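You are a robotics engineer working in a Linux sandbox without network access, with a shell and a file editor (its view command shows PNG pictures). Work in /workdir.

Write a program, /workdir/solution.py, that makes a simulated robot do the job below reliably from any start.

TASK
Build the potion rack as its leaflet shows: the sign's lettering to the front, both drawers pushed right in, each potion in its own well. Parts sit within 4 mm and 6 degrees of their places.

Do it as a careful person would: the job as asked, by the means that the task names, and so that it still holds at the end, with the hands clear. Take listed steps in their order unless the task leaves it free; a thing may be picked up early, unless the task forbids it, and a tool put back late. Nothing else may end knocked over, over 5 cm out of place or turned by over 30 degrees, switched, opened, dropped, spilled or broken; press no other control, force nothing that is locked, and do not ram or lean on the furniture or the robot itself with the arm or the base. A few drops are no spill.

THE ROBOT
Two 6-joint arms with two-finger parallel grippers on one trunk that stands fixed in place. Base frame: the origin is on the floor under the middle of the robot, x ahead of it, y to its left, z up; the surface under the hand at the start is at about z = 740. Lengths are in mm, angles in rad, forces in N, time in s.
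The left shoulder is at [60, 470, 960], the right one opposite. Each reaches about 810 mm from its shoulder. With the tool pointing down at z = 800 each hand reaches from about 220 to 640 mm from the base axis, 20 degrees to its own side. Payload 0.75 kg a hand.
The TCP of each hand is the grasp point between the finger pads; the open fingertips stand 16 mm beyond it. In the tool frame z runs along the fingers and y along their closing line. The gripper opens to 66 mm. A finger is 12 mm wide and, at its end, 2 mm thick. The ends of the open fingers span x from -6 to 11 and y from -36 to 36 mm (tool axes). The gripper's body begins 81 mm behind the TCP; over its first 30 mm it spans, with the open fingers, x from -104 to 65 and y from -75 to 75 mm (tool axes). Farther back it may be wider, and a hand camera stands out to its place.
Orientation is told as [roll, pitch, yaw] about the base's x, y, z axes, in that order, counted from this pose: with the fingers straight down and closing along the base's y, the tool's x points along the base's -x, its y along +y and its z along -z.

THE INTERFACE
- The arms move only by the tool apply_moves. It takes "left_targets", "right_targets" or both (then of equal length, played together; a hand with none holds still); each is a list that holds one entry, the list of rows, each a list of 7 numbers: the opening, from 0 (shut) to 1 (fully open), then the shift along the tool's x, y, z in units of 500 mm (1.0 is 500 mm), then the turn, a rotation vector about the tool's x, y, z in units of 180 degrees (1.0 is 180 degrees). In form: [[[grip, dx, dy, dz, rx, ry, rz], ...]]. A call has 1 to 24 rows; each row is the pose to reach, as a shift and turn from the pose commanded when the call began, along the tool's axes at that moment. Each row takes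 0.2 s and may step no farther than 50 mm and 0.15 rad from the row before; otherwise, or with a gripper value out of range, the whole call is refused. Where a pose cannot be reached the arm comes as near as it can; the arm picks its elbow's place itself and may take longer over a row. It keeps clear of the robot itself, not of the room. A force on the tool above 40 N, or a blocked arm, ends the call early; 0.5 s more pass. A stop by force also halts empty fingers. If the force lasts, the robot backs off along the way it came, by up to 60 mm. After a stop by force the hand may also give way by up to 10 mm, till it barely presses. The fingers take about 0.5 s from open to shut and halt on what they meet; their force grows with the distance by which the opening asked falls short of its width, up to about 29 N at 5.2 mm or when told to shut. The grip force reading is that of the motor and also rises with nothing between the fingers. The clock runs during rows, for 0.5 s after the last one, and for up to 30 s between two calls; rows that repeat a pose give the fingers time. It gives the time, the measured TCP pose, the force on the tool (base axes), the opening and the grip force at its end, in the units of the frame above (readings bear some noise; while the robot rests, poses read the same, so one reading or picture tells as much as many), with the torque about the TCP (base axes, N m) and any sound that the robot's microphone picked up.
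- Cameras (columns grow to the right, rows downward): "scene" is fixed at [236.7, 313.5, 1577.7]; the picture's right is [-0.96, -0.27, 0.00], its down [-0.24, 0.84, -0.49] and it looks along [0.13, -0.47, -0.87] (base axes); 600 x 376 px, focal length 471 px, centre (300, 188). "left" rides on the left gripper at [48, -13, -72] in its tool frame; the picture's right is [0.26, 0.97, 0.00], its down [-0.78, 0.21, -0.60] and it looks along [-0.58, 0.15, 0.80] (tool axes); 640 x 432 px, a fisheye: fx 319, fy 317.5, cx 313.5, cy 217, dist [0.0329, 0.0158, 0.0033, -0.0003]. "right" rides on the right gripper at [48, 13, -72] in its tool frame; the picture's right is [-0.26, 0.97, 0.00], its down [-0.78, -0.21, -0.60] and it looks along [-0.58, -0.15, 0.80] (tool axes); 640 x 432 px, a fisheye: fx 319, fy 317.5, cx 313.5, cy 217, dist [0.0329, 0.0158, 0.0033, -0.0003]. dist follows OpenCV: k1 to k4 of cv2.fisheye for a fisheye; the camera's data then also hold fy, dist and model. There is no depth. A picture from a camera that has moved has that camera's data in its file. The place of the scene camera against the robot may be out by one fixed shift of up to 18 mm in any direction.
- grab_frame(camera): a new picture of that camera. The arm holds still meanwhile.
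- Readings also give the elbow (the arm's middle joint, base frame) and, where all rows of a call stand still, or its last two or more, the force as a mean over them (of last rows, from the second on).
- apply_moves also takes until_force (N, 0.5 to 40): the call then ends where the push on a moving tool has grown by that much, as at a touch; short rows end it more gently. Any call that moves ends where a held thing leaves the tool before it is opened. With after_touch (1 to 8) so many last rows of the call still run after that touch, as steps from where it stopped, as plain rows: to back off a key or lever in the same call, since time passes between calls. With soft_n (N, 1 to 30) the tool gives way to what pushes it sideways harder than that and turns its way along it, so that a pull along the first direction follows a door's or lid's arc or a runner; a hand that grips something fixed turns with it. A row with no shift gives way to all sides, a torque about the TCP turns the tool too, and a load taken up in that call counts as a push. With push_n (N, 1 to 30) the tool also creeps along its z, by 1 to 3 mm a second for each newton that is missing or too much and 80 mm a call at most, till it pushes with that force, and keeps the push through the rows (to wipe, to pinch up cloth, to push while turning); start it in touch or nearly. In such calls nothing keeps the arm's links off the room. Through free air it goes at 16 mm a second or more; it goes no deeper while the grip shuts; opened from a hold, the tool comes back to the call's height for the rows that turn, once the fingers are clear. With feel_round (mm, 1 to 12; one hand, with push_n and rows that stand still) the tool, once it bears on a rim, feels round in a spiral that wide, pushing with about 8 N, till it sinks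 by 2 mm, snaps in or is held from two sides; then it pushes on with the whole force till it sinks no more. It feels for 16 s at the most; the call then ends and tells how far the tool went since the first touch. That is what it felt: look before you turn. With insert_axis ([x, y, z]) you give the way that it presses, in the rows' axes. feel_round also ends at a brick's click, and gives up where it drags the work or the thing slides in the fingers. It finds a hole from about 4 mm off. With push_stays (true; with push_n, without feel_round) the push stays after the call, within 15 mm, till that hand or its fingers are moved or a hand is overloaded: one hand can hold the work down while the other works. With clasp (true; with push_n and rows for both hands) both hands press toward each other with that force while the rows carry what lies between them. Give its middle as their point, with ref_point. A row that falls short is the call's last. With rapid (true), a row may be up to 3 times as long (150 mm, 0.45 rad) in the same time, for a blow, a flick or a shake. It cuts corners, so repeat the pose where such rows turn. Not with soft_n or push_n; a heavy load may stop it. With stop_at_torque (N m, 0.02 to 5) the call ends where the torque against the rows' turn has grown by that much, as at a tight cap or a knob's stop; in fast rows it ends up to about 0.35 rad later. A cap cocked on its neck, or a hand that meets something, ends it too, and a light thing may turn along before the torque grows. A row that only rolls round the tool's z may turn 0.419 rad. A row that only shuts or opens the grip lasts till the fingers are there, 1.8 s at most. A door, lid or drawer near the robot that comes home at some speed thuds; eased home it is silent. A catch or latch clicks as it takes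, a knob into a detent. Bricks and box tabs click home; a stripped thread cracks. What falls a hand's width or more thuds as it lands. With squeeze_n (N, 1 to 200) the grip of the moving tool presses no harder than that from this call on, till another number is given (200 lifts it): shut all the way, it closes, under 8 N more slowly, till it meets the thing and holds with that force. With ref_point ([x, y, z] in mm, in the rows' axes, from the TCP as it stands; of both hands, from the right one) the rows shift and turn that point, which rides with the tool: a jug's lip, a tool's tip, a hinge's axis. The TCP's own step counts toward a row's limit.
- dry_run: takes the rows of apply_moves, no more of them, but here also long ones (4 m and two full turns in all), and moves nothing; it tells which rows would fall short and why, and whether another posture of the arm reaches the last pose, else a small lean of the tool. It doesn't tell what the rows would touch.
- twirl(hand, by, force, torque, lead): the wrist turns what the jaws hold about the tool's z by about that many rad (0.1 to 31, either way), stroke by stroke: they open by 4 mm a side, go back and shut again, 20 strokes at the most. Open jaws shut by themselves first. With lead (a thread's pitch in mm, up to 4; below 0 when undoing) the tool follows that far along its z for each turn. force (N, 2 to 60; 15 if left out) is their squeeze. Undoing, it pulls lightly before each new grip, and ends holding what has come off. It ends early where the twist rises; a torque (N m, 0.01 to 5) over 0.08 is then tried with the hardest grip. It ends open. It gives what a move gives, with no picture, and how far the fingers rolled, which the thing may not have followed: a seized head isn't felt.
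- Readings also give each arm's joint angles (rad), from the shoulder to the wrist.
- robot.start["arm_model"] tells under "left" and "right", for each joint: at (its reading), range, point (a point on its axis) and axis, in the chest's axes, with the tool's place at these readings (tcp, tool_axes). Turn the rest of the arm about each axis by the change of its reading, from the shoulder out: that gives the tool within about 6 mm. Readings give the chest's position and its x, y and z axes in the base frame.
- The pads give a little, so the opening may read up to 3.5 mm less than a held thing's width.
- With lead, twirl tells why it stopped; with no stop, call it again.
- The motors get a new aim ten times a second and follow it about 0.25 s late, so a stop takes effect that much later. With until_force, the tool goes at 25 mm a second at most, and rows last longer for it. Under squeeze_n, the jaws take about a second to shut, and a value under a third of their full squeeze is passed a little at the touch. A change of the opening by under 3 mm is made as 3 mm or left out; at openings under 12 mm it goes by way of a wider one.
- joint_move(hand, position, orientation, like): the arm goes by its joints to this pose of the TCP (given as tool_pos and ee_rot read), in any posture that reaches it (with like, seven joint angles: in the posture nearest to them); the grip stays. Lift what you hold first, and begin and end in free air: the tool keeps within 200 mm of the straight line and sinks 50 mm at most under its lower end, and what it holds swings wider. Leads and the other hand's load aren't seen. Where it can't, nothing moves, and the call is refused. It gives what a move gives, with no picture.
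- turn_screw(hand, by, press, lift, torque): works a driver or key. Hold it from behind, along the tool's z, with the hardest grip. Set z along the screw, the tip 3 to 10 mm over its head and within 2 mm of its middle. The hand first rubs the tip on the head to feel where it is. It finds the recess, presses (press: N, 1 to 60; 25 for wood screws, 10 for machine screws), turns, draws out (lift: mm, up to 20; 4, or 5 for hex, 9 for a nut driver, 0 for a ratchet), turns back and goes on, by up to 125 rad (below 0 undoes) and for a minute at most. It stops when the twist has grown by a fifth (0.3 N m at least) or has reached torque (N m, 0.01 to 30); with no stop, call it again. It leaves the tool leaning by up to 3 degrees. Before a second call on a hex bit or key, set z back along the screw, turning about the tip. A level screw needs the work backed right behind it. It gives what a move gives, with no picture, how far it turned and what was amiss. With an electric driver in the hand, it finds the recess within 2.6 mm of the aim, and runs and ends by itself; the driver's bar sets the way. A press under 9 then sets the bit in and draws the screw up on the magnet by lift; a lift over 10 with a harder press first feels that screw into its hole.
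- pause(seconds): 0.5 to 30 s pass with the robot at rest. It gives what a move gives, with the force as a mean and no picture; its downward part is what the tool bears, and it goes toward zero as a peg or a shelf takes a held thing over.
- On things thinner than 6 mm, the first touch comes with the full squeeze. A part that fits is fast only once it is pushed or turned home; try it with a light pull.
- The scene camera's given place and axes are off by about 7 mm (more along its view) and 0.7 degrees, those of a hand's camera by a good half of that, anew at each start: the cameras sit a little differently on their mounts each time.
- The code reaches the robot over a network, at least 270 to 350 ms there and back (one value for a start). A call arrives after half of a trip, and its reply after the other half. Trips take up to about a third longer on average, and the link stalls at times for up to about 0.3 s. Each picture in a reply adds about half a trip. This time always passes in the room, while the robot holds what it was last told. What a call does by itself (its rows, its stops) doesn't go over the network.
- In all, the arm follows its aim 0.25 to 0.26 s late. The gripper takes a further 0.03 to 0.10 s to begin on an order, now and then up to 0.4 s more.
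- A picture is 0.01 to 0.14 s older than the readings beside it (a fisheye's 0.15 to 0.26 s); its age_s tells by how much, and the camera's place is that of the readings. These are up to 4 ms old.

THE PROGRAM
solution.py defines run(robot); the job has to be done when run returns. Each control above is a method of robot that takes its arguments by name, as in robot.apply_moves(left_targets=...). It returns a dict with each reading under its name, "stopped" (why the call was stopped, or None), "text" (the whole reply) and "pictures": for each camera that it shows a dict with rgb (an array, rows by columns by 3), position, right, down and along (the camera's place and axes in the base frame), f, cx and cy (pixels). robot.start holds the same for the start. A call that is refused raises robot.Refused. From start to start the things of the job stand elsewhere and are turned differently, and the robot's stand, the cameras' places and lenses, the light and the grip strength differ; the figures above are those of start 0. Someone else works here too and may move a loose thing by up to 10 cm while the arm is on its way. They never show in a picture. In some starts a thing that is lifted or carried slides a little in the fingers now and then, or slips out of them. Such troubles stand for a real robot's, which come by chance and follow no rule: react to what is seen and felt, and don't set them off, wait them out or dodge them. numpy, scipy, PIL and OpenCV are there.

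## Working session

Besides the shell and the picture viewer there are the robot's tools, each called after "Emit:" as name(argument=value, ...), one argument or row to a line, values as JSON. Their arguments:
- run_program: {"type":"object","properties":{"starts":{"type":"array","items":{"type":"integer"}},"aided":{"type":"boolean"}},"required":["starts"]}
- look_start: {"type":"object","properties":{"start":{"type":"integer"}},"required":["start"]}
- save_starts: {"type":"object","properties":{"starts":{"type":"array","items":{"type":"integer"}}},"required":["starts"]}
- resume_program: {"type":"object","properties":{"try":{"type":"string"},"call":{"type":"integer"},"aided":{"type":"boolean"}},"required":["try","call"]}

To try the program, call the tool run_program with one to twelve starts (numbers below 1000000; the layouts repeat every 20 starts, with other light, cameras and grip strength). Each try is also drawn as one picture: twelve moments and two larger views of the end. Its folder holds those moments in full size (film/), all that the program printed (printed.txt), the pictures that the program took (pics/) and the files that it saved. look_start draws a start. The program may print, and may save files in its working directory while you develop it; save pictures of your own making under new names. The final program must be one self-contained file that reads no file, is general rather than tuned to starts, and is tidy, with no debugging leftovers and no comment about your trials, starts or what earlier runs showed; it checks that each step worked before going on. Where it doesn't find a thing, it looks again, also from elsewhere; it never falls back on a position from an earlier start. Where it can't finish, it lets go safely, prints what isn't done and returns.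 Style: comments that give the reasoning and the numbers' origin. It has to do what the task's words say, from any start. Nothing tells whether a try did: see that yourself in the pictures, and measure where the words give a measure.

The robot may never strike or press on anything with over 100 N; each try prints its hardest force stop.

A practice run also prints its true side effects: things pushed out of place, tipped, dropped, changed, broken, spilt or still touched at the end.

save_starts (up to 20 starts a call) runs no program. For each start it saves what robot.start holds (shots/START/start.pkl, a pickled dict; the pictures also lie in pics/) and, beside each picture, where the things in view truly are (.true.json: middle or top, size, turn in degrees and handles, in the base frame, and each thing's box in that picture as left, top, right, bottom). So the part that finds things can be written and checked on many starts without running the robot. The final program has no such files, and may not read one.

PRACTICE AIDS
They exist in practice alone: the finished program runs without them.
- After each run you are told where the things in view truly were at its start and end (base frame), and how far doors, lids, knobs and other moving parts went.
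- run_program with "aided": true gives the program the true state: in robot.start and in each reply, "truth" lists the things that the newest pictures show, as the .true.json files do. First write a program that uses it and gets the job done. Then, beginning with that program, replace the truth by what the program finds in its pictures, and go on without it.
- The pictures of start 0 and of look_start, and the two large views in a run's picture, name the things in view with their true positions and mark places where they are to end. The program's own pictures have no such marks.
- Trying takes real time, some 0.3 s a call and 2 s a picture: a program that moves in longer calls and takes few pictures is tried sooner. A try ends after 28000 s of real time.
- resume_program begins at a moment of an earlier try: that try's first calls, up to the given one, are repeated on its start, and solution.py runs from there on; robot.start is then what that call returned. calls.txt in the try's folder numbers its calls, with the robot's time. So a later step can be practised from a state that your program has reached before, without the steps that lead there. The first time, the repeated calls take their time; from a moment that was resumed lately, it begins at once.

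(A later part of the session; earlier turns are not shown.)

```bash
cd /workdir && cat src/a_geom.py src/b_shapes.py
```

```text
import collections
import functools
import itertools

import cv2
import numpy as np
from scipy.ndimage import gaussian_filter
from scipy.spatial.transform import Rotation

# ----------------------------------------------------------------------------
# Poses (4 x 4 matrices, mm) and the arms' kinematics
# ----------------------------------------------------------------------------

DEG = np.pi / 180
EX, EY, EZ = np.eye(3)
RANDOM = np.random.default_rng(0)
FINGERS_DOWN = np.diag([-1.0, 1.0, -1.0])  # the tool's axes at roll = pitch = yaw = 0


def rot(vector):
    return cv2.Rodrigues(np.asarray(vector, float))[0]


def rotvec(matrix):
    return Rotation.from_matrix(matrix).as_rotvec()


def pose(at=(0, 0, 0), axes=None):
    result = np.eye(4)
    result[:3, 3] = at
    if axes is not None:
        result[:3, :3] = axes
    return result


def shift(x=0.0, y=0.0, z=0.0):
    return pose((x, y, z))


def turn(axis, degrees):
    return pose(axes=rot(np.asarray(axis) * degrees * DEG))


def inv(a):
    return pose(-a[:3, :3].T @ a[:3, 3], a[:3, :3].T)


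def apply(a, points):
    return np.asarray(points) @ a[:3, :3].T + a[:3, 3]


def from_twist(twist):
    """The pose of a shift (mm) and a rotation vector (rad)."""
    return pose(twist[:3], rot(twist[3:]))


def to_twist(a):
    return np.concatenate([a[:3, 3], rotvec(a[:3, :3])])


def twist_map(frame):
    """Turns a small twist in a frame's axes into the same motion in the axes in which the frame is given."""
    axes = frame[:3, :3]
    return np.block([[axes, np.cross(frame[:3, 3], axes.T).T], [0 * axes, axes]])


def apart(a, b):
    """Distance (mm) and angle (degrees) between two poses."""
    twist = to_twist(inv(a) @ b)
    return np.linalg.norm(twist[:3]), np.linalg.norm(twist[3:]) / DEG


def between(a, b, share):
    """The pose that share of the way along the straight line from a to b."""
    return a @ from_twist(to_twist(inv(a) @ b) * share)


def unit(vectors):
    return vectors / (np.linalg.norm(vectors, axis=-1, keepdims=True) + 1e-12)


def squared_up(axes):
    """The rotation nearest to a matrix of rounded axes."""
    left, _, right = np.linalg.svd(axes)
    return left @ right


# Link lengths as they follow from the joints' points in robot.start["arm_model"].
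UPPER_ARM, UPPER_ARM_KINK = np.hypot(300, 60), np.arctan2(60, 300)
FOREARM, HAND = 300.0, 199.8


class Kinematics:
    """Waist, shoulder, elbow, forearm roll, wrist pitch and wrist roll of one arm."""

    def __init__(self, model, chest):
        self.shoulder = np.asarray(chest, float) + model["point"][1]
        self.hand_sign = np.sign(model["axis"][0][2])  # the left arm is the right one's mirror image
        self.limits = np.delete(np.array(model["range"]), 2, axis=0)  # the third joint is a dummy

    def frames(self, q):
        """The joints' points and axes (6 x 3 each) and the tool's pose."""
        sign = self.hand_sign
        waist = rot(EZ * sign * q[0])
        elbow = self.shoulder + waist @ rot(EY * (q[1] + UPPER_ARM_KINK)) @ EZ * UPPER_ARM
        forearm = waist @ rot(EY * (q[1] + q[2]))
        wrist = elbow + forearm[:, 2] * FOREARM
        rolled = forearm @ rot(EZ * sign * q[3])
        tool = rolled @ rot(EY * q[4]) @ rot(EZ * sign * q[5])
        points = np.array([self.shoulder, self.shoulder, elbow, wrist, wrist, wrist])
        axes = np.array([EZ * sign, waist[:, 1], waist[:, 1], forearm[:, 2] * sign, rolled[:, 1], tool[:, 2] * sign])
        return points, axes, pose(wrist + tool[:, 2] * HAND, tool)

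    def tool(self, q):
        return self.frames(q)[2]

    def jacobian(self, q):
        """The tool's twist, in its own axes, for each joint's turn."""
        points, axes, tool = self.frames(q)
        return np.hstack([np.cross(axes, tool[:3, 3] - points) @ tool[:3, :3], axes @ tool[:3, :3]]).T

    def stretch(self, tools):
        """How far the wrist is from the shoulder; the straight arm gives 606 mm."""
        return np.linalg.norm(tools[..., :3, 3] - HAND * tools[..., :3, 2] - self.shoulder, axis=-1)

    def joints(self, tools):
        """The elbow-up joint angles for one pose or a stack of poses."""
        wrist = tools[..., :3, 3] - HAND * tools[..., :3, 2] - self.shoulder
        heading = np.arctan2(wrist[..., 1], wrist[..., 0])
        cosine = ((wrist ** 2).sum(-1) - UPPER_ARM ** 2 - FOREARM ** 2) / (2 * UPPER_ARM * FOREARM)
        bend = np.arccos(np.clip(cosine, -1, 1))
        lean = (np.arctan2(np.hypot(wrist[..., 0], wrist[..., 1]), wrist[..., 2])
                - np.arctan2(FOREARM * np.sin(bend), UPPER_ARM + FOREARM * np.cos(bend)))
        (ch, sh), (cp, sp) = ((np.cos(angle), np.sin(angle)) for angle in (heading, lean + bend))
        forearm_axes = np.stack([ch * cp, sh * cp, -sp, -sh, ch, 0 * ch, ch * sp, sh * sp, cp], -1)
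        hand = forearm_axes.reshape(*heading.shape, 3, 3) @ tools[..., :3, :3]
        sign = self.hand_sign
        return np.stack([sign * heading, lean - UPPER_ARM_KINK, bend + UPPER_ARM_KINK,
                         sign * np.arctan2(hand[..., 1, 2], hand[..., 0, 2]),
                         np.arccos(np.clip(hand[..., 2, 2], -1, 1)),
                         sign * np.arctan2(hand[..., 2, 1], -hand[..., 2, 0])], -1)
from a_geom import *

# ----------------------------------------------------------------------------
# Shapes of the kit and of the gripper, built from convex solids
# ----------------------------------------------------------------------------

# Colours of faces that look up and of upright ones, as the hand cameras show them in neutral
# light. Slots and wells are drawn as flat patches of their own, darker colour.
COLOURS = {
    "board": ((202, 151, 92), (110, 75, 38)),
    "mat": ((108, 152, 113), (108, 152, 113)),
    "bench": ((222, 180, 120), (130, 100, 62)),
    "plinth": ((209, 143, 98), (95, 52, 26)),
    "slot": ((62, 32, 20), (62, 32, 20)),
    "green": ((92, 128, 92), (50, 72, 45)),
    "wood": ((248, 206, 143), (132, 99, 58)),
    "floor": ((190, 157, 111), (132, 99, 58)),
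    "hole": ((80, 57, 32), (80, 57, 32)),
    "well": ((155, 122, 80), (155, 122, 80)),
    "purple": ((150, 110, 175), (72, 43, 76)),
    "sign": ((96, 87, 78), (45, 34, 25)),
    "label": ((265, 245, 200), (142, 112, 72)),
    "cork": ((218, 168, 102), (148, 106, 56)),
    "red potion": ((195, 48, 35), (143, 38, 22)),
    "yellow potion": ((232, 183, 30), (170, 125, 18)),
    "green potion": ((68, 158, 52), (55, 105, 30)),
    "blue potion": ((62, 95, 180), (56, 66, 115)),
    "black": ((45, 42, 40), (35, 32, 30)),
}
MATERIAL = {name: index for index, name in enumerate(COLOURS)}
PATCH = 0.02  # thickness of a flat patch: it only has to win against the face under it


def box(x, y, z, material):
    """A solid is two or more rings of corners, joined point by point, and a material."""
    ring = [(x[0], y[0]), (x[1], y[0]), (x[1], y[1]), (x[0], y[1])]
    return [(*p, z[0]) for p in ring], [(*p, z[1]) for p in ring], material


def about(middle, width):
    return middle - width / 2, middle + width / 2


def lathe(profile, material, at=(0, 0), corners=20):
    """A solid of revolution about z, from pairs of radius and height."""
    angles = np.arange(corners) * 2 * np.pi / corners
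    ring = np.stack([np.cos(angles), np.sin(angles), 0 * angles], 1)
    return *(ring * radius + (*at, z) for radius, z in profile), material


def moved(where, solid):
    return *(apply(where, ring) for ring in solid[:-1]), solid[-1]


class Shape:
    """A rigid thing: its faces' planes, for rays and clearances, and sample points along its edges.

    Rough solids hide what lies behind them and are kept clear of, but their edges are not measured.
    """

    def __init__(self, solids, rough=(), spacing=3.0):
        planes, first, materials, corners, edges, wires = [], [], [], [], [], []
        for index, (*rings, material) in enumerate([*solids, *rough]):
            points, start = np.vstack(rings).astype(float), len(corners)
            numbers = np.arange(len(points)).reshape(len(rings), -1).tolist()
            faces = [numbers[0], numbers[-1]]
            faces += [[a[k - 1], a[k], b[k], b[k - 1]] for a, b in zip(numbers, numbers[1:]) for k in range(len(a))]
            first.append(len(planes))
            materials.append(MATERIAL[material])
            corners.extend(points)
            bordering = {}
            for face in faces:
                middle = points[face].mean(0)
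                normal = unit(np.cross(points[face] - middle, np.roll(points[face], -1, 0) - middle).sum(0))
                normal *= np.sign(normal @ (middle - points.mean(0)))
                planes.append([*normal, -normal @ middle])
                for pair in zip(face, face[1:] + face[:1]):
                    bordering.setdefault(tuple(sorted(pair)), []).append(normal)
            for (a, b), normals in bordering.items():
                length = np.linalg.norm(points[a] - points[b])
                wires.extend(np.linspace(points[a], points[b], int(length / 7) + 2))
                samples = int(min(length / spacing, 10 + length / (3 * spacing)) + 0.5) if index < len(solids) else 0
                edges += [(start + a, start + b, (k + 0.5) / samples, index, *normals[0], *normals[1])
                          for k in range(samples)]
        self.planes, self.first = np.array(planes), np.array(first)
        self.materials, self.corners = np.array(materials), np.array(corners)
        self.wires = np.array(wires)[np.unique(np.round(np.array(wires) / 3), axis=0, return_index=True)[1]]
        self.is_rough = np.arange(len(first)) >= len(solids)
        self.low, self.high = self.corners.min(0), self.corners.max(0)
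        self.middle, self.radius = (self.low + self.high) / 2, np.linalg.norm(self.high - self.low) / 2
        edges = np.array(edges).reshape(-1, 10)
        self._set_edges(edges)
        self._set_edges(edges[self._showing(edges[:, 3].astype(int))])

    def _set_edges(self, edges):
        self.edges = edges
        a, b = self.corners[edges[:, 0].astype(int)], self.corners[edges[:, 1].astype(int)]
        self.points, self.tangents = a + (b - a) * edges[:, 2:3], unit(b - a)
        self.normals = edges[:, 4:7], edges[:, 7:10]

    def _showing(self, owners):
        """Drops the seams where two solids of one material merge into a flat face."""
        first, second = self.normals
        filled = np.ones(len(owners), int)
        for a, b in (1, 1), (1, -1), (-1, 1):
            inside = self.gaps(self.points + 0.004 * (a * first + b * second)) < 0
            filled += (inside & (self.materials == self.materials[owners, None])).any(1)
        return filled % 2 == 1

    def gaps(self, points):
        """Each point's distance from each solid (never overrated); below 0 inside it."""
        return np.maximum.reduceat(points @ self.planes[:, :3].T + self.planes[:, 3], self.first, axis=1)

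    def cast(self, origin, rays):
        """The depth at which each ray enters the shape, the solid and the face's normal there."""
        slope = rays.astype(np.float32) @ self.planes[:, :3].T.astype(np.float32)
        slope[slope == 0] = 1e-9
        depth = -(self.planes[:, :3] @ origin + self.planes[:, 3]).astype(np.float32) / slope
        entries = np.where(slope < 0, depth, -np.inf)
        enter = np.maximum.reduceat(entries, self.first, axis=1)
        leave = np.minimum.reduceat(np.where(slope > 0, depth, np.inf), self.first, axis=1)
        enter[(enter > leave) | (enter < 0)] = np.inf
        solid = enter.argmin(1)
        nearest = enter[np.arange(len(rays)), solid]
        return nearest, solid, self.planes[(entries == nearest[:, None]).argmax(1), :3]


# All of the kit's measures were taken from close hand-camera pictures. Every part is described
# as it stands in the finished rack: x to the back, y to the left, z up from its lowest face.

PLAY = 0.8  # by so much slots, holes and wells are wider than what goes into them
PLATE = 8.0  # thickness of the sides and the divider
PLINTH_TOP = 20.0
SIDE_Y, WELL_Y = 66.0, 28.0
WELL_FLOOR = 5.0  # the wood left under a well


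def plinth_solids():
    """Three slots take the plates' tabs, and a rib stops the drawers."""
    patch = PLINTH_TOP, PLINTH_TOP + PATCH
    return [box((-80, 80), (-95, 95), (0, PLINTH_TOP), "plinth"),
            box((23, 28), (-58, 58), (PLINTH_TOP, 30), "plinth"),
            box(about(-13, 44 + PLAY), about(0, PLATE + PLAY), patch, "slot"),
            *(box(about(5, 70 + PLAY), about(y, PLATE + PLAY), patch, "slot") for y in (-SIDE_Y, SIDE_Y))]


def side_solids():
    """The tab, two steps and the post, then the treads' two pegs and the prongs of the sign's fork."""
    outline = (((-36, 34), (0, 14)), ((-56, -12), (14, 50)), ((-12, 32), (14, 92)), ((32, 56), (14, 152)),
               ((-42, -28), (50, 62)), ((2, 16), (92, 104)), ((32, 40.6), (152, 164)), ((47.4, 56), (152, 164)))
    return [box(x, about(0, PLATE), z, "green") for x, z in outline]


def divider_solids():
    return [box((-22, 22), about(0, PLATE), (0, 14), "green"), box((-35, 35), about(0, PLATE), (14, 49), "green")]


def tread_solids():
    top, bottom = (14, 14 + PATCH), (-PATCH, 0)
    return [box((-21, 21), (-83, 83), (0, 14), "wood"),
            *(box(about(0, 14 + PLAY), about(y, PLATE + PLAY), z, "hole")
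              for y in (-SIDE_Y, SIDE_Y) for z in (top, bottom)),
            *(lathe([(11.8, z) for z in top], "well", (0, y), 12) for y in (-WELL_Y, WELL_Y))]


def sign_solids():
    """The top is half an ellipse. Two notches straddle the sides' posts."""
    angles = np.linspace(0, np.pi, 11)
    outline = [(88, 8), *zip(88 * np.cos(angles), 25.5 + 14.5 * np.sin(angles)), (-88, 8)]
    notch = about(SIDE_Y, PLATE + PLAY)
    return [([(-3, y, z) for y, z in outline], [(3, y, z) for y, z in outline], "sign"),
            *(box((-3, 3), y, (0, 8), "sign") for y in ((-88, -notch[1]), (-notch[0], notch[0]), (notch[1], 88))),
            box((-3 - PATCH, -3), (-55, 55), (5, 32), "label")]


def drawer_solids():
    """Three walls, the floor, the front and its knob."""
    forward = shift(z=18) @ turn(EY, 90)
    return [box((-25, 42.5), (-28.5, -25.5), (0, 31), "wood"),
            box((-25, 42.5), (25.5, 28.5), (0, 31), "wood"),
            box((39.5, 42.5), (-25.5, 25.5), (0, 31), "wood"),
            box((-25, 39.5), (-25.5, 25.5), (0, 3.5), "floor"),
            box((-29.7, -25), (-28.5, 28.5), (0, 34), "purple"),
            moved(forward, lathe(((6, -42.5), (6, -36)), "wood", corners=14)),
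            moved(forward, lathe(((3, -36), (3, -29.7)), "wood", corners=12))]


def potion_solids(name):
    """Body, neck, lip and cork."""
    return [lathe(((11, 0), (11, 28), (9.1, 32.8), (6, 36.5), (4.3, 37.6)), name),
            lathe(((4.3, 37.6), (4.3, 42.9)), name, corners=14),
            lathe(((4.3, 42.9), (5.6, 43.7)), name, corners=14),
            lathe(((3.5, 43.7), (4.3, 50)), "cork", corners=14)]


# The pairs of rails on the board: the plate that they hold upright, their middle, its yaw and their length.
RAILS = (("side", 30, 244, 90, 80), ("side", 90, 256, 90, 80), ("divider", 60, 148, 0, 52), ("sign", 93, -222, 0, 180))


def board_solids():
    """The board, with its rails and the stops at the plinth's corners."""
    rails = []
    for name, x, y, yaw, length in RAILS:
        where, half = shift(x, y) @ turn(EZ, yaw + 90 * (name == "sign")), 6 if name == "sign" else 7
        rails += [moved(where, box(about(0, length), about(side * half, 5), (0, 12), "wood")) for side in (-1, 1)]
    stops = [box(about(x * 73, 28), about(y * 88, 28), (0, 8), "wood") for x in (-1, 1) for y in (-1, 1)]
    return [box((-175, 125), (-330, 330), (-8, 0), "board")], rails + stops


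def unexplored_solids():
    """Where loose parts may stand before they have been seen; a side, the tallest, is 164 mm high."""
    return [box((-200, 140), (-360, 360), (0, 170), "wood")]


def ground_solids():
    return [box((-210, 160), (-270, 270), (-9, -8), "mat"), box((-230, 420), (-900, 550), (-50, -9), "bench")]


def surroundings_solids():
    """Room that is left alone, in the rack's frame: the bench, the leaflet's place and a towel's."""
    leaflet = [box((back, 420), (-480, 480), (z, z), "wood")[0] for back, z in ((140, -9), (280, 270))]
    return [box((-260, 420), (-700, 700), (-60, -9), "wood"), (*leaflet, "wood"), box((40, 240), (-640, -345), (-9, 70), "wood")]


def stand_solids():
    """The robot's own stand and the arms' bases, from between the shoulders.

    Dry runs put the stand's edge 115 mm ahead and 127 below; 10 mm are added to spare.
    """
    return [box((-400, 125), (-800, 800), (-300, -117), "black"),
            *(box((-100, 100), about(y, 200), (-117, 60), "black") for y in (-470, 470))]


def finger_solids(side):
    """One finger in the tool's frame with the gripper shut: the measured wedge and the rough rest."""
    def ring(x, y, z):
        return [(a, side * b, c) for a, b, c in box(x, y, (z, z), "black")[0]]

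    end, middle = ring((-0.6, 9.3), (-0.3, 1.3), 16), ring((-13.2, 16.8), (3.1, 15.9), -20)
    knuckle = ring((-27, 27), (5, 27), -50)
    return [(end, middle, "black")], [(middle, knuckle, "black"),
                                      (ring((-31, 33), (5, 29), -50), ring((-31, 33), (5, 29), -81), "black")]


def palm_solids(hand_sign):
    """Crossbar, wrist, the large camera block and the small camera, in the tool's frame."""
    return [box((-36, 26), (-75, 75), (-112, -81), "black"),
            box((-36, 32), (-30, 30), (-225, -112), "black"),
            box((-106, -36), (-34, 34), (-138, -86), "black"),
            box((26, 66), about(13 * hand_sign, 26), (-98, -70), "black")]
```

```bash
cd /workdir && cat src/c_vision.py
```

```text
from b_shapes import *

# ----------------------------------------------------------------------------
# Fitting the shapes to pictures
# ----------------------------------------------------------------------------


def spread(mm, degrees, frame=np.eye(4)):
    """The covariance of a twist from its standard deviations along and about the axes of a frame."""
    effect = twist_map(frame) * np.concatenate([np.ones(3) * mm, np.ones(3) * degrees * DEG])
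    return effect @ effect.T


class Body:
    """A frame that rides on its parent (or stands in the base frame), perhaps with a shape.

    doubt is the covariance of its pose, as a twist in its own axes; None holds it fixed.
    """

    def __init__(self, name, local, shape=None, parent=None, doubt=None):
        self.name, self.local, self.shape, self.parent, self.doubt = name, local, shape, parent, doubt

    @property
    def pose(self):
        return self.local if self.parent is None else self.parent.pose @ self.local

    def put(self, where, parent, doubt):
        self.local = where if parent is None else inv(parent.pose) @ where
        self.parent, self.doubt = parent, doubt

    def chain(self):
        return [self] + ([] if self.parent is None else self.parent.chain())


def camera_pose(picture):
    return pose(picture["position"], squared_up(np.column_stack([picture[axis] for axis in ("right", "down", "along")])))


def tones(rgb):
    """Log brightness and two log colour ratios: light and colour cast only shift them."""
    red, green, blue = np.moveaxis(np.log(np.asarray(rgb, np.float32) + 10), -1, 0)
    return np.stack([(red + green + blue) / 3, red - green, green - blue], -1)


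GAMMA = 1.5  # with this exponent, tabs and their slots measure the same from both sides
TONES = tones(list(COLOURS.values()))  # material, (facing up, upright), tone
TONE_SPREAD = np.array([[0.22, 0.07, 0.10], [0.38, 0.13, 0.20]])  # upright faces take on the colours round them
GLASS = np.array(["potion" in name for name in COLOURS])
TONE_SLACK = np.where(GLASS, 2.2, [1.5 if name in ("slot", "hole", "well", "purple", "label") else 1.0 for name in COLOURS])


def expected_tones(materials, upward):
    share = np.clip(upward, 0, 1)[:, None]
    mean = TONES[materials, 0] * share + TONES[materials, 1] * (1 - share)
    return mean, (TONE_SPREAD[0] * share + TONE_SPREAD[1] * (1 - share)) * TONE_SLACK[materials, None]


def likeness(tone, mean, deviation):
    """1 for the expected colour, falling off slowly enough to forgive shadows and gloss."""
    return 1 / (1 + (((tone - mean) / deviation) ** 2).sum(-1) / 9) ** 2


class View:
    """One picture with its lens and the body of its camera (x right, y down, z along)."""

    def __init__(self, picture, camera, cast=(0, 0, 0)):
        self.camera, self.cast, self.foreground = camera, np.array(cast, float), []
        # The lens blurs light, not grey values: edges are only unbiased with the gamma undone.
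        self.light = cv2.GaussianBlur(np.asarray(picture["rgb"], np.float32) ** GAMMA, (0, 0), 0.6)
        self.rgb = self.light ** (1 / GAMMA)
        self.focal = np.array([picture["f"], picture.get("fy", picture["f"])])
        self.centre = np.array([picture["cx"], picture["cy"]])
        self.bend = np.array([1, *picture["dist"]]) if picture.get("model") == "fisheye" else None
        self.size = np.array(self.rgb.shape[1::-1])

    def freeze(self, foreground, doubt):
        """Keeps the camera, and the bodies that hid part of the picture, where they were when it was taken."""
        self.camera = Body(self.camera.name, self.camera.pose, doubt=doubt)
        self.foreground = [Body(body.name, inv(self.camera.pose) @ body.pose, body.shape, self.camera) for body in foreground]
        return self

    def _radius(self, angle):
        if self.bend is None:
            return np.tan(np.minimum(angle, 1.5))
        return angle * np.polyval(self.bend[::-1], angle ** 2)

    def project(self, points):
        """Pixels of points that are given in the camera's frame."""
        off_axis = np.hypot(points[..., 0], points[..., 1]) + 1e-9
        scale = self._radius(np.arctan2(off_axis, points[..., 2])) / off_axis
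        return points[..., :2] * scale[..., None] * self.focal + self.centre

    def pixels(self, points):
        return self.project(apply(inv(self.camera.pose), points))

    def rays(self, pixels):
        """Unit rays through pixels, in the base frame."""
        flat = (pixels - self.centre) / self.focal
        radius = np.linalg.norm(flat, axis=-1, keepdims=True) + 1e-9
        angles = np.linspace(0, 1.45, 600)
        angle = np.interp(radius, self._radius(angles), angles)
        return np.concatenate([flat / radius * np.sin(angle), np.cos(angle)], -1) @ self.camera.pose[:3, :3].T

    def shows(self, pixels, border=4):
        """The fisheye's corners are black beyond 1.13 focal lengths from the centre."""
        inside = ((pixels > border) & (pixels < self.size - 1 - border)).all(-1)
        return inside & (np.linalg.norm((pixels - self.centre) / self.focal, axis=-1) < 1.11)

    def sample(self, pixels):
        grid = np.asarray(pixels, np.float32).reshape(-1, pixels.shape[-2], 2)
        colours = cv2.remap(self.light, grid, None, cv2.INTER_LINEAR, borderMode=cv2.BORDER_REPLICATE)
        return colours.reshape(*pixels.shape[:-1], 3)

    def render(self, bodies, pixels):
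        """What the model shows at pixels: depth, body, material, upward part of the normal, roughness."""
        rays, eye = self.rays(pixels), self.camera.pose[:3, 3]
        depth, upward = np.full(len(rays), np.inf), np.zeros(len(rays))
        owner, material, rough = np.full(len(rays), -1), np.full(len(rays), -1), np.zeros(len(rays), bool)
        for index, body in enumerate([*bodies, *self.foreground]):
            where, shape = body.pose, body.shape
            to_middle = apply(where, shape.middle) - eye
            slack = to_middle @ to_middle - shape.radius ** 2
            near = np.flatnonzero(rays @ to_middle > (np.sqrt(slack) if slack > 0 else -np.inf))
            if len(near):
                reach, solid, normal = shape.cast(apply(inv(where), eye), rays[near] @ where[:3, :3])
                nearer = reach < depth[near]
                near, solid = near[nearer], solid[nearer]
                depth[near], owner[near], upward[near] = reach[nearer], index, normal[nearer] @ where[2, :3]
                material[near], rough[near] = shape.materials[solid], shape.is_rough[solid]
        return depth, owner, material, upward, rough


class Edges:
    """The model's edge points that a view should show, and the colours expected on their two sides."""

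    BESIDE = 2.0  # px: far enough from an edge to be clear of its blur

    def __init__(self, view, bodies, measured):
        self.view, self.bodies = view, bodies
        eye = view.camera.pose[:3, 3]
        found = []
        for index, body in enumerate(bodies):
            if body in measured:
                shape, where = body.shape, body.pose
                to_eye = apply(inv(where), eye) - shape.points
                first, second = ((normal * to_eye).sum(1) > 0 for normal in shape.normals)
                crease = (shape.normals[0] * shape.normals[1]).sum(1) < 0.6
                keep = np.flatnonzero((first != second) | (first & crease))
                found.append(np.column_stack([np.full(len(keep), index), keep, apply(where, shape.points[keep]),
                                              shape.tangents[keep] @ where[:3, :3].T]))
        found = np.vstack(found)
        pixels = view.pixels(found[:, 2:5])
        along = view.pixels(found[:, 2:5] + 0.1 * found[:, 5:]) - pixels
        # Points closer together than a pixel, or off the picture, tell nothing.
        keep = view.shows(pixels) & (np.linalg.norm(along, axis=1) > 0.03)
        found, pixels, along = found[keep], pixels[keep], unit(along[keep])
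        across = along[:, ::-1] * (1, -1)

        offsets = np.array([-self.BESIDE - 0.6, -0.25, 0.25, self.BESIDE + 0.6])
        beside = pixels + offsets[:, None, None] * across
        depth, _, material, upward, rough = (a.reshape(4, -1) for a in view.render(bodies, beside.reshape(-1, 2)))
        mean, deviation = (a.reshape(4, -1, 3) for a in expected_tones(material.ravel(), upward.ravel()))
        known = material >= 0
        mean[~known] = 0
        # An edge counts where it is in plain sight, has some contrast, and no second edge runs close by.
        step = np.linalg.norm((mean[2] - mean[1]) / TONE_SPREAD[0], axis=1)
        other = np.linalg.norm((mean[[0, 3]] - mean[[1, 2]]) / TONE_SPREAD[0], axis=2).max(0)
        distance = np.linalg.norm(found[:, 2:5] - eye, axis=1)
        keep = (depth[1:3].max(0) > distance - 1.5) & ~rough.any(0) & (step > 1) & (other < 0.5 * step)
        keep &= np.abs(depth[1:3] - distance).min(0) < 6
        self.owner, self.index = found[keep, 0].astype(int), found[keep, 1].astype(int)
        self.pixels, self.along, self.across = pixels[keep], along[keep], across[keep]
        self.mean, self.deviation, self.known = mean[::3, keep], deviation[::3, keep], known[::3, keep]
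        self.material, self.upward, self.contrast = material[::3, keep], upward[::3, keep], step[keep]
        # The shapes are good to about 0.25 mm, which is more than a pixel for what is near the lens.
        self.slack = np.hypot(1, 0.25 * view.focal[0] / distance[keep])

    def points(self):
        points = np.zeros((len(self.owner), 3))
        for index in np.unique(self.owner):
            body, mine = self.bodies[index], self.owner == index
            points[mine] = apply(body.pose, body.shape.points[self.index[mine]])
        return points

    def offsets(self):
        """How far across the edge each point has moved since it was first projected, in px."""
        return ((self.view.pixels(self.points()) - self.pixels) * self.across).sum(1)

    def jacobian(self, unknowns):
        """The offsets' change with the twists of the unknown bodies."""
        points, view = self.points(), self.view
        gradient = ((view.pixels(points + 0.01 * np.eye(3)[:, None]) - view.pixels(points)) * self.across).sum(2).T * 100
        result = np.zeros((len(points), 6 * len(unknowns)))
        for column, unknown in enumerate(unknowns):
            carries = np.array([unknown in body.chain() for body in self.bodies])[self.owner]
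            sign = carries[:, None] - float(unknown in view.camera.chain())
            where = unknown.pose
            twist = np.hstack([gradient @ where[:3, :3], np.cross(points - where[:3, 3], gradient) @ where[:3, :3]])
            result[:, 6 * column:6 * column + 6] = sign * twist
        return result

    def search(self, reach):
        """Scores every half pixel within reach of each point as the place of its edge."""
        pad = int(2 * self.BESIDE)
        steps = np.arange(-2 * reach - pad, 2 * reach + pad + 1) / 2
        line = self.pixels[:, None] + steps[:, None] * self.across[:, None]
        colours = sum(self.view.sample(line + k * self.along[:, None]) for k in (-1.2, 0, 1.2)) / 3
        tone = tones(colours ** (1 / GAMMA)) - self.view.cast
        sides = tone[:, :-2 * pad], tone[:, 2 * pad:]
        score = 1.0
        for own, other in (0, 1), (1, 0):
            # Against an unknown background, any colour will do but the thing's own.
            fits = likeness(sides[own], self.mean[own][:, None], self.deviation[own][:, None])
            differs = 1 - 0.8 * likeness(sides[own], sides[other], 2 * TONE_SPREAD[0])
            score = score * np.where(self.known[own][:, None], fits, differs)
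        seen, wanted = (sides[1] - sides[0]) / TONE_SPREAD[0], (self.mean[1] - self.mean[0]) / TONE_SPREAD[0]
        agree = np.clip((unit(seen) * unit(wanted)[:, None]).sum(2), 0, 1)
        strength = (seen ** 2).sum(2)
        # The rim of a bottle mirrors what is round it, so there the step in colour can't be foretold.
        foretold = self.known.all(0) & ~GLASS[self.material].any(0)
        score = np.sqrt(score) * np.where(foretold[:, None], agree, 1) * strength / (strength + 0.5)

        # The edge itself is where the colour changes fastest.
        change = colours[:, pad + 2:2 - pad] - colours[:, pad - 2:-pad - 2]
        slope = np.linalg.norm(change, axis=2)
        before, here, after = slope[:, :-2], slope[:, 1:-1], slope[:, 2:]
        peak = (here > before) & (here >= after) & self.view.shows(line[:, pad + 1:-pad - 1])
        self.places = steps[pad + 1:-pad - 1] + 0.25 * (after - before) / np.maximum(2 * here - before - after, 1e-6)
        self.scores = np.where(peak, score[:, 1:-1], 0)
        self.sides = [side[:, 1:-1] for side in sides]
        # Where the picture is less than half as bright as expected, the shadow swallows most edges.
        shade = self.mean[..., 0].max(0) - np.maximum(*(side[:, side.shape[1] // 2, 0] for side in sides))
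        self.lit = np.clip((1.1 - shade) / 0.6, 0.15, 1)

    def match(self, offsets, blur):
        """The best candidate near each offset: its place, its weight and its index."""
        blur = np.maximum(blur, 0.75 * self.slack)[:, None]
        weight = self.scores * np.exp(-0.5 * np.minimum(((self.places - offsets[:, None]) / blur) ** 2, 50))
        best = weight.argmax(1)
        rows = np.arange(len(best))
        return self.places[rows, best], weight[rows, best] / (weight[rows, best] + 0.15), best

    def worth(self, blur):
        """A table of what it is worth to move each point by each half-pixel step."""
        kernel = np.exp(-0.5 * (np.arange(-int(6 * blur), int(6 * blur) + 1) / (2 * blur)) ** 2)
        return np.log1p(np.minimum(cv2.filter2D(self.scores, -1, kernel[None], borderType=cv2.BORDER_CONSTANT), 1) / 0.3)

    def balance(self):
        """Learns the picture's brightness and colour cast from the faces beside well-matched edges."""
        _, weight, best = self.match(self.offsets(), 1.0)
        seen = np.stack([side[np.arange(len(best)), best] for side in self.sides])
        use = self.known & (self.upward > 0.7) & (weight > 0.4) & (TONE_SLACK[self.material] == 1)
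        use &= self.material != MATERIAL["black"]
        if use.sum() > 30:
            self.view.cast += np.median((seen - self.mean)[use], axis=0)


class Fit:
    """Moves the doubtful bodies until the model's edges lie on those of the pictures."""

    NOISE = 1.0  # px; neighbouring points err alike, so this is several times one point's scatter

    def __init__(self, views, bodies, measured):
        self.views, self.bodies, self.measured = views, bodies, measured
        chains = [link for body in [*measured, *(view.camera for view in views)] for link in body.chain()]
        self.unknowns = [body for body in dict.fromkeys(chains) if body.doubt is not None]
        self.priors = [body.local.copy() for body in self.unknowns]
        size = 6 * len(self.unknowns)
        self.prior_doubt = np.zeros((size, size))
        for k, body in enumerate(self.unknowns):
            self.prior_doubt[6 * k:6 * k + 6, 6 * k:6 * k + 6] = body.doubt + spread(1e-3, 1e-3)
        self.prior_weight = np.linalg.inv(self.prior_doubt)
        self.doubt = self.prior_doubt

    def run(self, balance=False):
        reach = self._look(self.prior_doubt)
        if reach > 5:
            self._explore(self.prior_doubt, reach)
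            self._look(reach=max(6, reach // 3))
            self._explore(self.prior_doubt / 9, max(6, reach // 3))
        self._settle(3.0, 2.0, 1.5, 1.0)
        for edges in self.edges * balance:
            edges.balance()
        self._look(reach=5)
        self._settle(1.5, 1.0, 0.8, 0.7)
        self.results = [body.local.copy() for body in self.unknowns]
        self.matched = [edges.match(edges.offsets(), 0.8)[1] > 0.45 for edges in self.edges]
        return self

    def restore(self, poses):
        """Puts the bodies back to self.priors or to self.results."""
        for body, local in zip(self.unknowns, poses):
            body.local = local.copy()

    def _departure(self):
        return np.concatenate([to_twist(inv(prior) @ body.local) for body, prior in zip(self.unknowns, self.priors)])

    def _move(self, step):
        for k, body in enumerate(self.unknowns):
            body.local = body.local @ from_twist(step[6 * k:6 * k + 6])

    def _look(self, doubt=None, reach=None):
        self.edges = [Edges(view, self.bodies, self.measured) for view in self.views]
        self.edges = [edges for edges in self.edges if len(edges.owner)]
        if reach is None:
            jacobians = [edges.jacobian(self.unknowns) for edges in self.edges]
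            wander = np.concatenate([np.sqrt(((j @ doubt) * j).sum(1)) for j in jacobians] + [[1.0]])
            reach = int(np.clip(3 * np.percentile(wander, 90), 5, 60))
        for edges in self.edges:
            edges.search(reach)
        return reach

    def _explore(self, doubt, reach):
        """Cross-entropy search, which does not get caught on the nearest edge as the fine fit would."""
        if not self.edges:
            return
        jacobian = np.vstack([edges.jacobian(self.unknowns) for edges in self.edges])
        rows = np.unique(np.linspace(0, len(jacobian) - 1, 500).astype(int))
        jacobian, departure = jacobian[rows], self._departure()
        mean = np.zeros(len(doubt))
        for blur in np.geomspace(max(reach / 8, 1.5), 1.2, 4):
            table = np.vstack([edges.worth(blur) for edges in self.edges])[rows]
            table[:, [0, -1]] = 0
            for _ in range(3):
                steps = mean + RANDOM.standard_normal((700, len(mean))) @ np.linalg.cholesky(doubt).T
                columns = np.clip(2 * steps @ jacobian.T + table.shape[1] / 2, 0, table.shape[1] - 1).astype(int)
                total = departure + steps
                value = table[np.arange(len(rows)), columns].sum(1) - ((total @ self.prior_weight) * total).sum(1)
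                best = steps[np.argsort(-value)[:50]]
                doubt = 0.75 * (best - mean).T @ (best - mean) / len(best) + 0.2 * doubt
                mean = best.mean(0)
        self._move(mean)

    def _settle(self, *blurs):
        for blur in blurs:
            normal, pull = self.prior_weight.copy(), -self.prior_weight @ self._departure()
            for edges in self.edges:
                offsets, jacobian = edges.offsets(), edges.jacobian(self.unknowns)
                places, weight, _ = edges.match(offsets, blur)
                weighted = jacobian.T * weight / (self.NOISE * edges.slack) ** 2
                normal += weighted @ jacobian
                pull += weighted @ (places - offsets)
            self.doubt = np.linalg.inv(normal)
            self._move(self.doubt @ pull)

    def support(self, *bodies):
        """How many of these bodies' edge points should show, and the share that was found. Faint ones count less."""
        expected = found = 0.0
        for edges, matched in zip(self.edges, self.matched):
            mine = np.isin(edges.owner, [self.bodies.index(body) for body in bodies if body in self.bodies])
            weight = mine * np.minimum(edges.contrast / 4, 1) ** 2 * np.where(matched, 1, edges.lit)
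            expected += weight.sum()
            found += weight @ matched
        return round(expected), found / max(expected, 1)

    def doubt_of(self, body):
        k = 6 * self.unknowns.index(body)
        return self.doubt[k:k + 6, k:k + 6]

    def misses(self, body, share, count=10):
        """A part in place has two thirds of its edge points or more, less in shadow; chance gives a quarter."""
        expected, found = self.support(body)
        return expected >= count and found < share


def merit(count, share):
    """Rates a fit's support. A pose that hides most of a part mustn't win with a few lucky points."""
    return count * (share - 0.4)


def refit(part, views, bodies, doubt, strays, count):
    """Fits one part from its pose and from count more, drawn round it with the covariance strays.

    Leaves it at the best of them, with a slight preference for the first, and gives that fit's support.
    """
    start, tries = part.local, []
    for stray in np.zeros(6), *RANDOM.multivariate_normal(np.zeros(6), strays, count):
        # In many small steps, a wide turn keeps to its axis.
        part.local, part.doubt = start @ np.linalg.matrix_power(from_twist(stray / 64), 64), doubt
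        fit = Fit(views, bodies, [part]).run()
        tries.append((merit(*fit.support(part)) + 3 * (not tries), fit.support(part), part.local))
        fit.restore(fit.priors)
    _, support, part.local = max(tries, key=lambda one: one[0])
    return support
```

```bash
cd /workdir && cat src/d_arm.py src/e_bench.py
```

```text
from c_vision import *

# ----------------------------------------------------------------------------
# One arm: where its hand truly is, and how to bring it somewhere
# ----------------------------------------------------------------------------

OPENING = 66.0
FINGER_SHAPES = {side: Shape(*finger_solids(side), spacing=1.5) for side in (-1, 1)}


class Mishap(Exception):
    """A step didn't go as planned. The job then takes stock and tries again."""


class NoWay(Mishap):
    """An arm can't get where it was sent, but it has met nothing."""


class Stuck(Exception):
    """The job can't be finished."""


class PoseError:
    """A Kalman filter for the difference between the hand's true pose and the one read from the motors.

    Its state: the joints' offsets (6), their give under the arm's weight (6), a shift of the shoulder (3)
    and a twist of the hand (6) that holds only near the posture of the last look.
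    """

    PRIOR = np.concatenate([np.array([1.2, 1.5, 1.5, 3, 3, 3, 0, 2, 2, 3, 3, 3]) * DEG, [6, 6, 4],
                            [2, 2, 2], [0.5 * DEG] * 3]) ** 2
    NEAR = 0.5  # rad: over such a change of posture the local twist is forgotten

    def __init__(self, kinematics):
        self.kinematics = kinematics
        self.state, self.doubt, self.last = np.zeros(21), np.diag(self.PRIOR), np.zeros(6)

    def _levers(self, q):
        """The hand's lever about each joint against gravity, in arm lengths."""
        points, axes, tool = self.kinematics.frames(q)
        return (np.cross(apply(tool, (-15, 0, -110)) - points, -EZ) * axes).sum(1) / (600, 600, 400, 200, 200, 200)

    def _kept(self, q):
        return np.concatenate([np.ones(15), np.full(6, np.exp(-0.5 * ((q - self.last) ** 2).sum() / self.NEAR ** 2))])

    def true_pose(self, q):
        state = self.state * self._kept(q)
        return (shift(*state[12:15]) @ self.kinematics.tool(q + state[:6] + state[6:12] * self._levers(q))
                @ from_twist(state[15:]))

    def joints_for(self, tool):
        """The joint readings at which the hand truly has this pose."""
        q = self.last
        for _ in range(4):
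            state = self.state * self._kept(q)
            q = (self.kinematics.joints(shift(*-state[12:15]) @ tool @ inv(from_twist(state[15:])))
                 - state[:6] - state[6:12] * self._levers(q))
        return q

    def _spread(self, q):
        kept, jacobian = self._kept(q), self.kinematics.jacobian(q + self.state[:6])
        doubt = self.doubt * np.outer(kept, kept) + np.diag(self.PRIOR * (1 - kept ** 2))
        doubt[15:, 15:] += spread(0.5, 0.12)  # the readings' noise
        shoulder = np.vstack([self.kinematics.tool(q)[:3, :3].T, np.zeros((3, 3))])
        return doubt, np.hstack([jacobian, jacobian * self._levers(q), shoulder, np.eye(6)])

    def unsettle(self, q):
        """Allows for the joints' backlash, about a degree each, which a push on the hand can take up."""
        effect = self.kinematics.jacobian(q) * DEG
        self.state, self.doubt, self.last = self.state * self._kept(q), self._spread(q)[0], q
        self.doubt[15:, 15:] += effect @ effect.T

    def unanchor(self, anchor):
        """Allows for the anchor's own error. To the arm, that is a turn of its waist and a shift of its shoulder."""
        effect = np.zeros((21, 3))
        effect[12:15] = np.column_stack([EX, EY, np.cross(EZ, self.kinematics.shoulder - anchor)])
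        effect[0, 2] = self.kinematics.hand_sign
        self.doubt = self.doubt + effect @ np.diag([25, 25, 5 * DEG]) ** 2 @ effect.T

    def doubt_at(self, q):
        doubt, effect = self._spread(q)
        return effect @ doubt @ effect.T

    def learn(self, q, tool, tool_doubt):
        """Takes in the outcome of a fit that began from true_pose(q) and doubt_at(q)."""
        doubt, effect = self._spread(q)
        before = effect @ doubt @ effect.T
        gain = doubt @ effect.T @ np.linalg.inv(before)
        self.state, self.last = self.state * self._kept(q), q
        for _ in range(3):
            self.state = self.state + gain @ to_twist(inv(self.true_pose(q)) @ tool)
        self.doubt = doubt - gain @ (before - tool_doubt) @ gain.T


class Arm:
    # Measured in free air, for each joint, in rad: the command leads the reading by LEAD_UP while the angle
    # grows and by LEAD_DOWN while it shrinks. The shoulder's large figure is the arm's weight at 480 mm.
    LEAD_UP = np.array([3, -3.5, 4, 4, 6, 3.5]) / 1000
    LEAD_DOWN = np.array([-3, -40, -14, -3, -6, -4]) / 1000
    STIFFNESS = np.array([120, 165, 180, 70, 120, 20]) * 1000.0  # N mm / rad, from pressing on the board

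    def __init__(self, robot, name):
        self.robot, self.name = robot, name
        self.kinematics = Kinematics(robot.start["arm_model"][name], robot.start["chest position"])
        self.error = PoseError(self.kinematics)
        self.hand = Body(name + " hand", np.eye(4), Shape([], palm_solids(self.kinematics.hand_sign)))
        self.fingers = [Body(name + " finger", np.eye(4), FINGER_SHAPES[side], self.hand) for side in (-1, 1)]
        self.note(robot.start)
        self.camera = Body(name + " camera", inv(self.read) @ camera_pose(robot.start["pictures"][name]), None, self.hand)
        self.opening, self.held, self.grasp = OPENING, None, None
        self.heading, self.trim = np.zeros(6), np.zeros((2, 6))
        self.aim, self.aim_is_exact = self.read, False

    @property
    def bodies(self):
        return [self.hand, *self.fingers]

    def note(self, reply):
        axes = Rotation.from_euler("xyz", reply[self.name + "_ee_rot"]).as_matrix() @ FINGERS_DOWN
        self.read = pose(reply[self.name + "_tool_pos"], axes)
        self.q = self.kinematics.joints(self.read)
        self.width, self.force = reply[self.name + "_width"], np.array(reply[self.name + "_wrist_force"])
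        self.hand.local = self.error.true_pose(self.q)
        self.set_fingers(self.width)

    def set_fingers(self, width):
        for side, finger in zip((-1, 1), self.fingers):
            finger.local = shift(y=side * width / 2)

    def _lead(self, q):
        """What the command must be ahead of the reading to get the joints through their friction."""
        lever = np.linalg.norm((self.kinematics.tool(q)[:3, 3] - self.kinematics.shoulder)[:2])
        down = self.LEAD_DOWN * (1, 0.25 + 0.75 * lever / 480, 1, 1, 1, 1) + self.trim[0]
        return down + (self.LEAD_UP + self.trim[1] - down) * (self.heading + 1) / 2

    def _send(self, aims, **options):
        """Plays the aims as rows, 24 to a call."""
        while aims:
            rows = [[self.opening / OPENING, *(to_twist(inv(self.aim) @ aim) / (500, 500, 500, np.pi, np.pi, np.pi)).tolist()]
                    for aim in aims[:24]]
            reply = self.robot.apply_moves(**{self.name + "_targets": [rows]}, **options)
            self.note(reply)
            if reply["stopped"] or "out of reach" in reply["text"]:
                self.aim, self.aim_is_exact = self.read, False
                if reply["stopped"]:
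                    raise Mishap(f"the {self.name} arm has {reply['stopped']}")
                raise NoWay(f"the {self.name} arm doesn't reach")
            self.aim, aims = aims[:24][-1], aims[24:]

    def resync(self):
        """Rows count from the commanded pose, which isn't told; a joint move on the spot sets it. Needs free air."""
        if not self.aim_is_exact:
            aim = self.kinematics.tool(self.q + self._lead(self.q))
            angles = Rotation.from_matrix(aim[:3, :3] @ FINGERS_DOWN).as_euler("xyz")
            try:
                self.note(self.robot.joint_move(hand=self.name, position=aim[:3, 3].tolist(), orientation=angles.tolist(),
                                                like=np.insert(self.q, 2, 0).tolist()))
                self.aim, self.aim_is_exact = aim, True
            except self.robot.Refused:
                pass  # the leads' trim makes up for it until the next chance

    def play(self, postures, force=None, **options):
        """Goes through the postures, one to a row. With force (N, base frame) it leans on what is in its way."""
        aims, previous = [], self.q
        for q in postures:
            motion, load, previous = q - previous, 0, q
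            if force is not None:
                # The joints are kept on the point of going where it pushes, whatever else they do meanwhile.
                jacobian, push = self.kinematics.jacobian(q), np.append(force @ self.kinematics.tool(q)[:3, :3], np.zeros(3))
                motion, load = np.linalg.solve(jacobian, 10 * unit(push)), jacobian.T @ push / self.STIFFNESS
            self.heading = np.clip(self.heading + motion / 0.002, -1, 1)
            aim, last = self.kinematics.tool(q + self._lead(q) + load), (aims or [self.aim])[-1]
            steps = int(max(np.divide(apart(last, aim), (45, 8)))) + 1  # a row may step 50 mm and 8.6 degrees
            aims += [between(last, aim, (k + 1) / steps) for k in range(steps)]
        self._send(aims + aims[-1:], **options)

    def line(self, target, step=20.0):
        """Postures along the straight line to a true pose, step mm (or a third as many degrees) apart."""
        steps = int(max(np.divide(apart(self.hand.pose, target), (step, step / 3)))) + 1
        return [self.error.joints_for(between(self.hand.pose, target, (k + 1) / steps)) for k in range(steps)]

    def move(self, target, step=20.0, **options):
        """A straight move through free air; what it misses by trims the leads."""
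        postures = self.line(target, step)
        self.play(postures, **options)
        miss = np.clip(postures[-1] - self.q, -0.015, 0.015)
        self.trim = np.clip(self.trim + miss * (0.35 + 0.2 * np.outer((-1, 1), self.heading)), -0.025, 0.025)

    def settle(self, target, mm=1.0, degrees=0.6, tries=5):
        for _ in range(tries):
            if max(np.divide(apart(self.hand.pose, target), (mm, degrees))) < 1:
                break
            self.move(target)

    def give(self, direction):
        """How far the fingertips yield to a push along a direction, in mm/N."""
        levers = self.kinematics.jacobian(self.q)[:3].T @ (direction @ self.read[:3, :3])
        return (levers ** 2 / self.STIFFNESS).sum()

    def grip(self, opening):
        self.opening = opening
        self._send([self.aim] * 3)
from d_arm import *

# ----------------------------------------------------------------------------
# What stands on the bench, and looking at it
# ----------------------------------------------------------------------------

SHAPES = {"side": Shape(side_solids()), "divider": Shape(divider_solids()), "tread": Shape(tread_solids()),
          "sign": Shape(sign_solids()), "drawer": Shape(drawer_solids()), "plinth": Shape(plinth_solids()),
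          "board": Shape(*board_solids()), "surroundings": Shape([], surroundings_solids()),
          "ground": Shape([], ground_solids()), "stand": Shape([], stand_solids()), "unexplored": Shape([], unexplored_solids()),
          **{name: Shape(potion_solids(name), spacing=2.2) for name in COLOURS if "potion" in name}}
BOARD_LEVEL = 749.0  # the task gives the bench as 740 high; the board and the mat under it add 9 mm
# In the order of the search: what is found no longer misleads it, so the most striking parts come first.
KIT = ("red potion", "yellow potion", "green potion", "blue potion", "drawer", "drawer", "side", "side", "divider",
       "sign", "tread", "tread")


class Part(Body):
    """A part of the kit. drift is how far it may stray between two looks, as a covariance."""

    def __init__(self, name):
        super().__init__(name, np.eye(4), SHAPES[name])
        self.kind = name.split()[-1]
        self.drift = self.place = self.origin = None
        self.support, self.doubtful = (0, 0.0), False
        self.failures = collections.Counter()  # by arm and grasp

    def lay(self, where, mm, degrees):
        """It lies on something level, so its height and tilt are known best."""
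        level = inv(where) @ shift(*apply(where, self.shape.middle))
        self.put(where, None, spread((mm, mm, mm / 3), (degrees / 3, degrees / 3, degrees), level))
        self.drift = spread((0.25, 0.25, 0.05), (0.1, 0.1, 0.25), level)

    def relabel(self, twin):
        """Takes as its frame another one in which it looks the same."""
        self.local, effect = self.local @ twin, twist_map(inv(twin))
        self.origin = None if self.origin is None else self.origin @ twin
        self.doubt, self.drift = effect @ self.doubt @ effect.T, effect @ self.drift @ effect.T

    def keep_to_place(self):
        """A part that has been built in can only be within its play; that makes it a landmark, too."""
        home, play = self.place.plinth.pose @ self.place.local, self.place.play
        stray = np.clip(to_twist(inv(home) @ self.pose), -play, play)
        self.put(home @ from_twist(stray), None, np.diag(play / 2.5) ** 2)

    def leave_place(self):
        if self.place:
            self.place.part = self.place = None

    def attach(self, hand, tool, pinch):
        """Between flat pads it turns easily, slides seldom, and can hardly tilt."""
        self.local, self.parent = inv(tool), hand
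        self.doubt = spread((1, 0.5, 0.7), (1.5, 2.5, 1.5), tool @ shift(*pinch))
        self.drift = spread((0.3, 0.2, 0.15), (0.4, 3, 0.4), tool @ shift(*pinch))


class Bench:
    def __init__(self, robot):
        self.robot = robot
        self.arms = [Arm(robot, "left"), Arm(robot, "right")]
        self.casts, self.last_view, self.vain_searches = {}, None, 0
        self.astray = False  # whether the last close look has missed the rack
        # The plinth is the anchor: all other poses, the hands' too, are measured against it.
        # Until it has been seen, it only marks the middle of the arms' reach.
        self.plinth = Body("plinth", shift(480, 0, BOARD_LEVEL), SHAPES["plinth"])
        self.board = Body("board", np.eye(4), SHAPES["board"], self.plinth)
        self.surroundings = Body("surroundings", np.eye(4), SHAPES["surroundings"], self.plinth)
        self.unexplored = Body("unexplored", np.eye(4), SHAPES["unexplored"], self.plinth)
        self.parts, self.missing = [], [Part(name) for name in KIT]

    def other(self, arm):
        return self.arms[1 - self.arms.index(arm)]

    def obstacles(self, but=None):
        """A missing part may still be where it was last seen."""
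        unsure = {self.unexplored if part.drift is None else part for part in self.missing}
        return [body for body in [*self.things, *unsure, self.surroundings, self.stand] if body is not but]

    @property
    def stand(self):
        left, right = (arm.kinematics.shoulder + arm.error.state[12:15] for arm in self.arms)
        return Body("stand", pose((left + right) / 2, rot(EZ * (right - left)[0] / (left - right)[1])), SHAPES["stand"])

    @property
    def things(self):
        return [self.board, self.plinth, *self.parts]

    @property
    def landmarks(self):
        return [self.board, self.plinth, *(part for part in self.parts if part.place)]

    @property
    def bodies(self):
        return self.things + [body for arm in self.arms for body in arm.bodies]

    def calibrate_camera(self, arm, picture):
        """The fingers' outlines tell how the camera sits on its mount. A crease can pass for one, hence the tries."""
        arm.camera.doubt, tries = spread((2.8, 2.8, 5.5), 0.3), []
        for _ in range(8):
            fit = Fit([View(picture, arm.camera)], arm.fingers, arm.fingers).run()
            tries.append((fit.support(*arm.fingers)[1], arm.camera.local))
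            fit.restore(fit.priors)
        arm.camera.local, arm.camera.doubt = max(tries, key=lambda one: one[0])[1], None

    def picture(self, arm):
        return self.robot.grab_frame(camera=arm.name)["pictures"][arm.name]

    def view(self, arm, picture=None):
        return View(picture or self.picture(arm), arm.camera, self.casts.get(arm, np.zeros(3)))

    def fit(self, arm, view):
        """Fits the hand, the board (loose by 1 mm against the plinth) and all parts to a picture of that hand."""
        self.board.local, self.board.doubt = np.eye(4), spread((0.7, 0.7, 0), (0, 0, 0.3))
        arm.hand.local, arm.hand.doubt = arm.error.true_pose(arm.q), arm.error.doubt_at(arm.q)
        fit = Fit([view], self.bodies, self.things).run(balance=True)
        arm.hand.doubt = None
        return fit

    def keep(self, arm, fit):
        arm.error.learn(arm.q, arm.hand.local, fit.doubt_of(arm.hand))
        self.casts[arm] = fit.views[0].cast
        for part in self.parts:
            part.doubt = fit.doubt_of(part) + part.drift
            if part.place:
                part.keep_to_place()

    def look(self, arm, part=None, picture=None):
        """Takes a picture, learns from it, and marks the parts that should show in it and don't.

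        The given part is the one that matters now; it is also sought a little way from where it was.
        """
        view = self.view(arm, picture)
        fit = self.fit(arm, view)
        count, share = fit.support(*self.landmarks)
        if count >= 15 and share < 0.7:
            fit.restore(fit.priors)
            arm.error.unsettle(arm.q)
            fit = max(fit, self.fit(arm, view), key=lambda one: one.support(*self.landmarks)[1])
            fit.restore(fit.results)
        if part and fit.misses(part, 0.75):
            fit = self._seek_near(arm, view, fit, part)
        self.astray = part is not None and count >= 30 and fit.support(*self.landmarks)[1] < 0.35
        if self.astray:
            fit.restore(fit.priors)
        else:
            self.keep(arm, fit)
        for other in self.parts:
            if other is part:
                part.doubtful, part.support = fit.misses(part, 0.45), fit.support(part)
            elif not (other.parent or self.astray) and fit.misses(other, *((0.15, 60) if other.place else (0.3, 25))):
                other.doubtful = True
        to_camera = twist_map(inv(arm.camera.local))
        self.last_view = view.freeze(arm.fingers, to_camera @ fit.doubt_of(arm.hand) @ to_camera.T + spread(0.7, 0.1))
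        return self.last_view

    def _seek_near(self, arm, view, fit, part):
        """Tries poses up to a centimetre off, in the fingers only along the pads. Gives the fit anew if one is clearly better."""
        slack = spread((3, 0, 3), 0, inv(part.local)) if part.parent is arm.hand else spread(3, 3, shift(*part.shape.middle))
        doubt, wider = part.doubt, 6 * part.drift + slack
        part.local = fit.priors[fit.unknowns.index(part)]
        count, share = refit(part, [view], self.bodies, wider, wider, 4)
        found = part.local
        part.doubt = doubt
        fit.restore(fit.results)
        if share < max(fit.support(part)[1] + 0.15, 0.6) or merit(count, share) < max(merit(*fit.support(part)), 0) + 4:
            return fit
        part.local, part.doubt = found, part.drift + slack / 9
        return self.fit(arm, view)

    def lose(self, part):
        self.parts.remove(part)
        self.missing.append(part)
        part.doubtful = False
        part.leave_place()

    def regain(self, part):
        self.missing.remove(part)
        self.parts.append(part)
```

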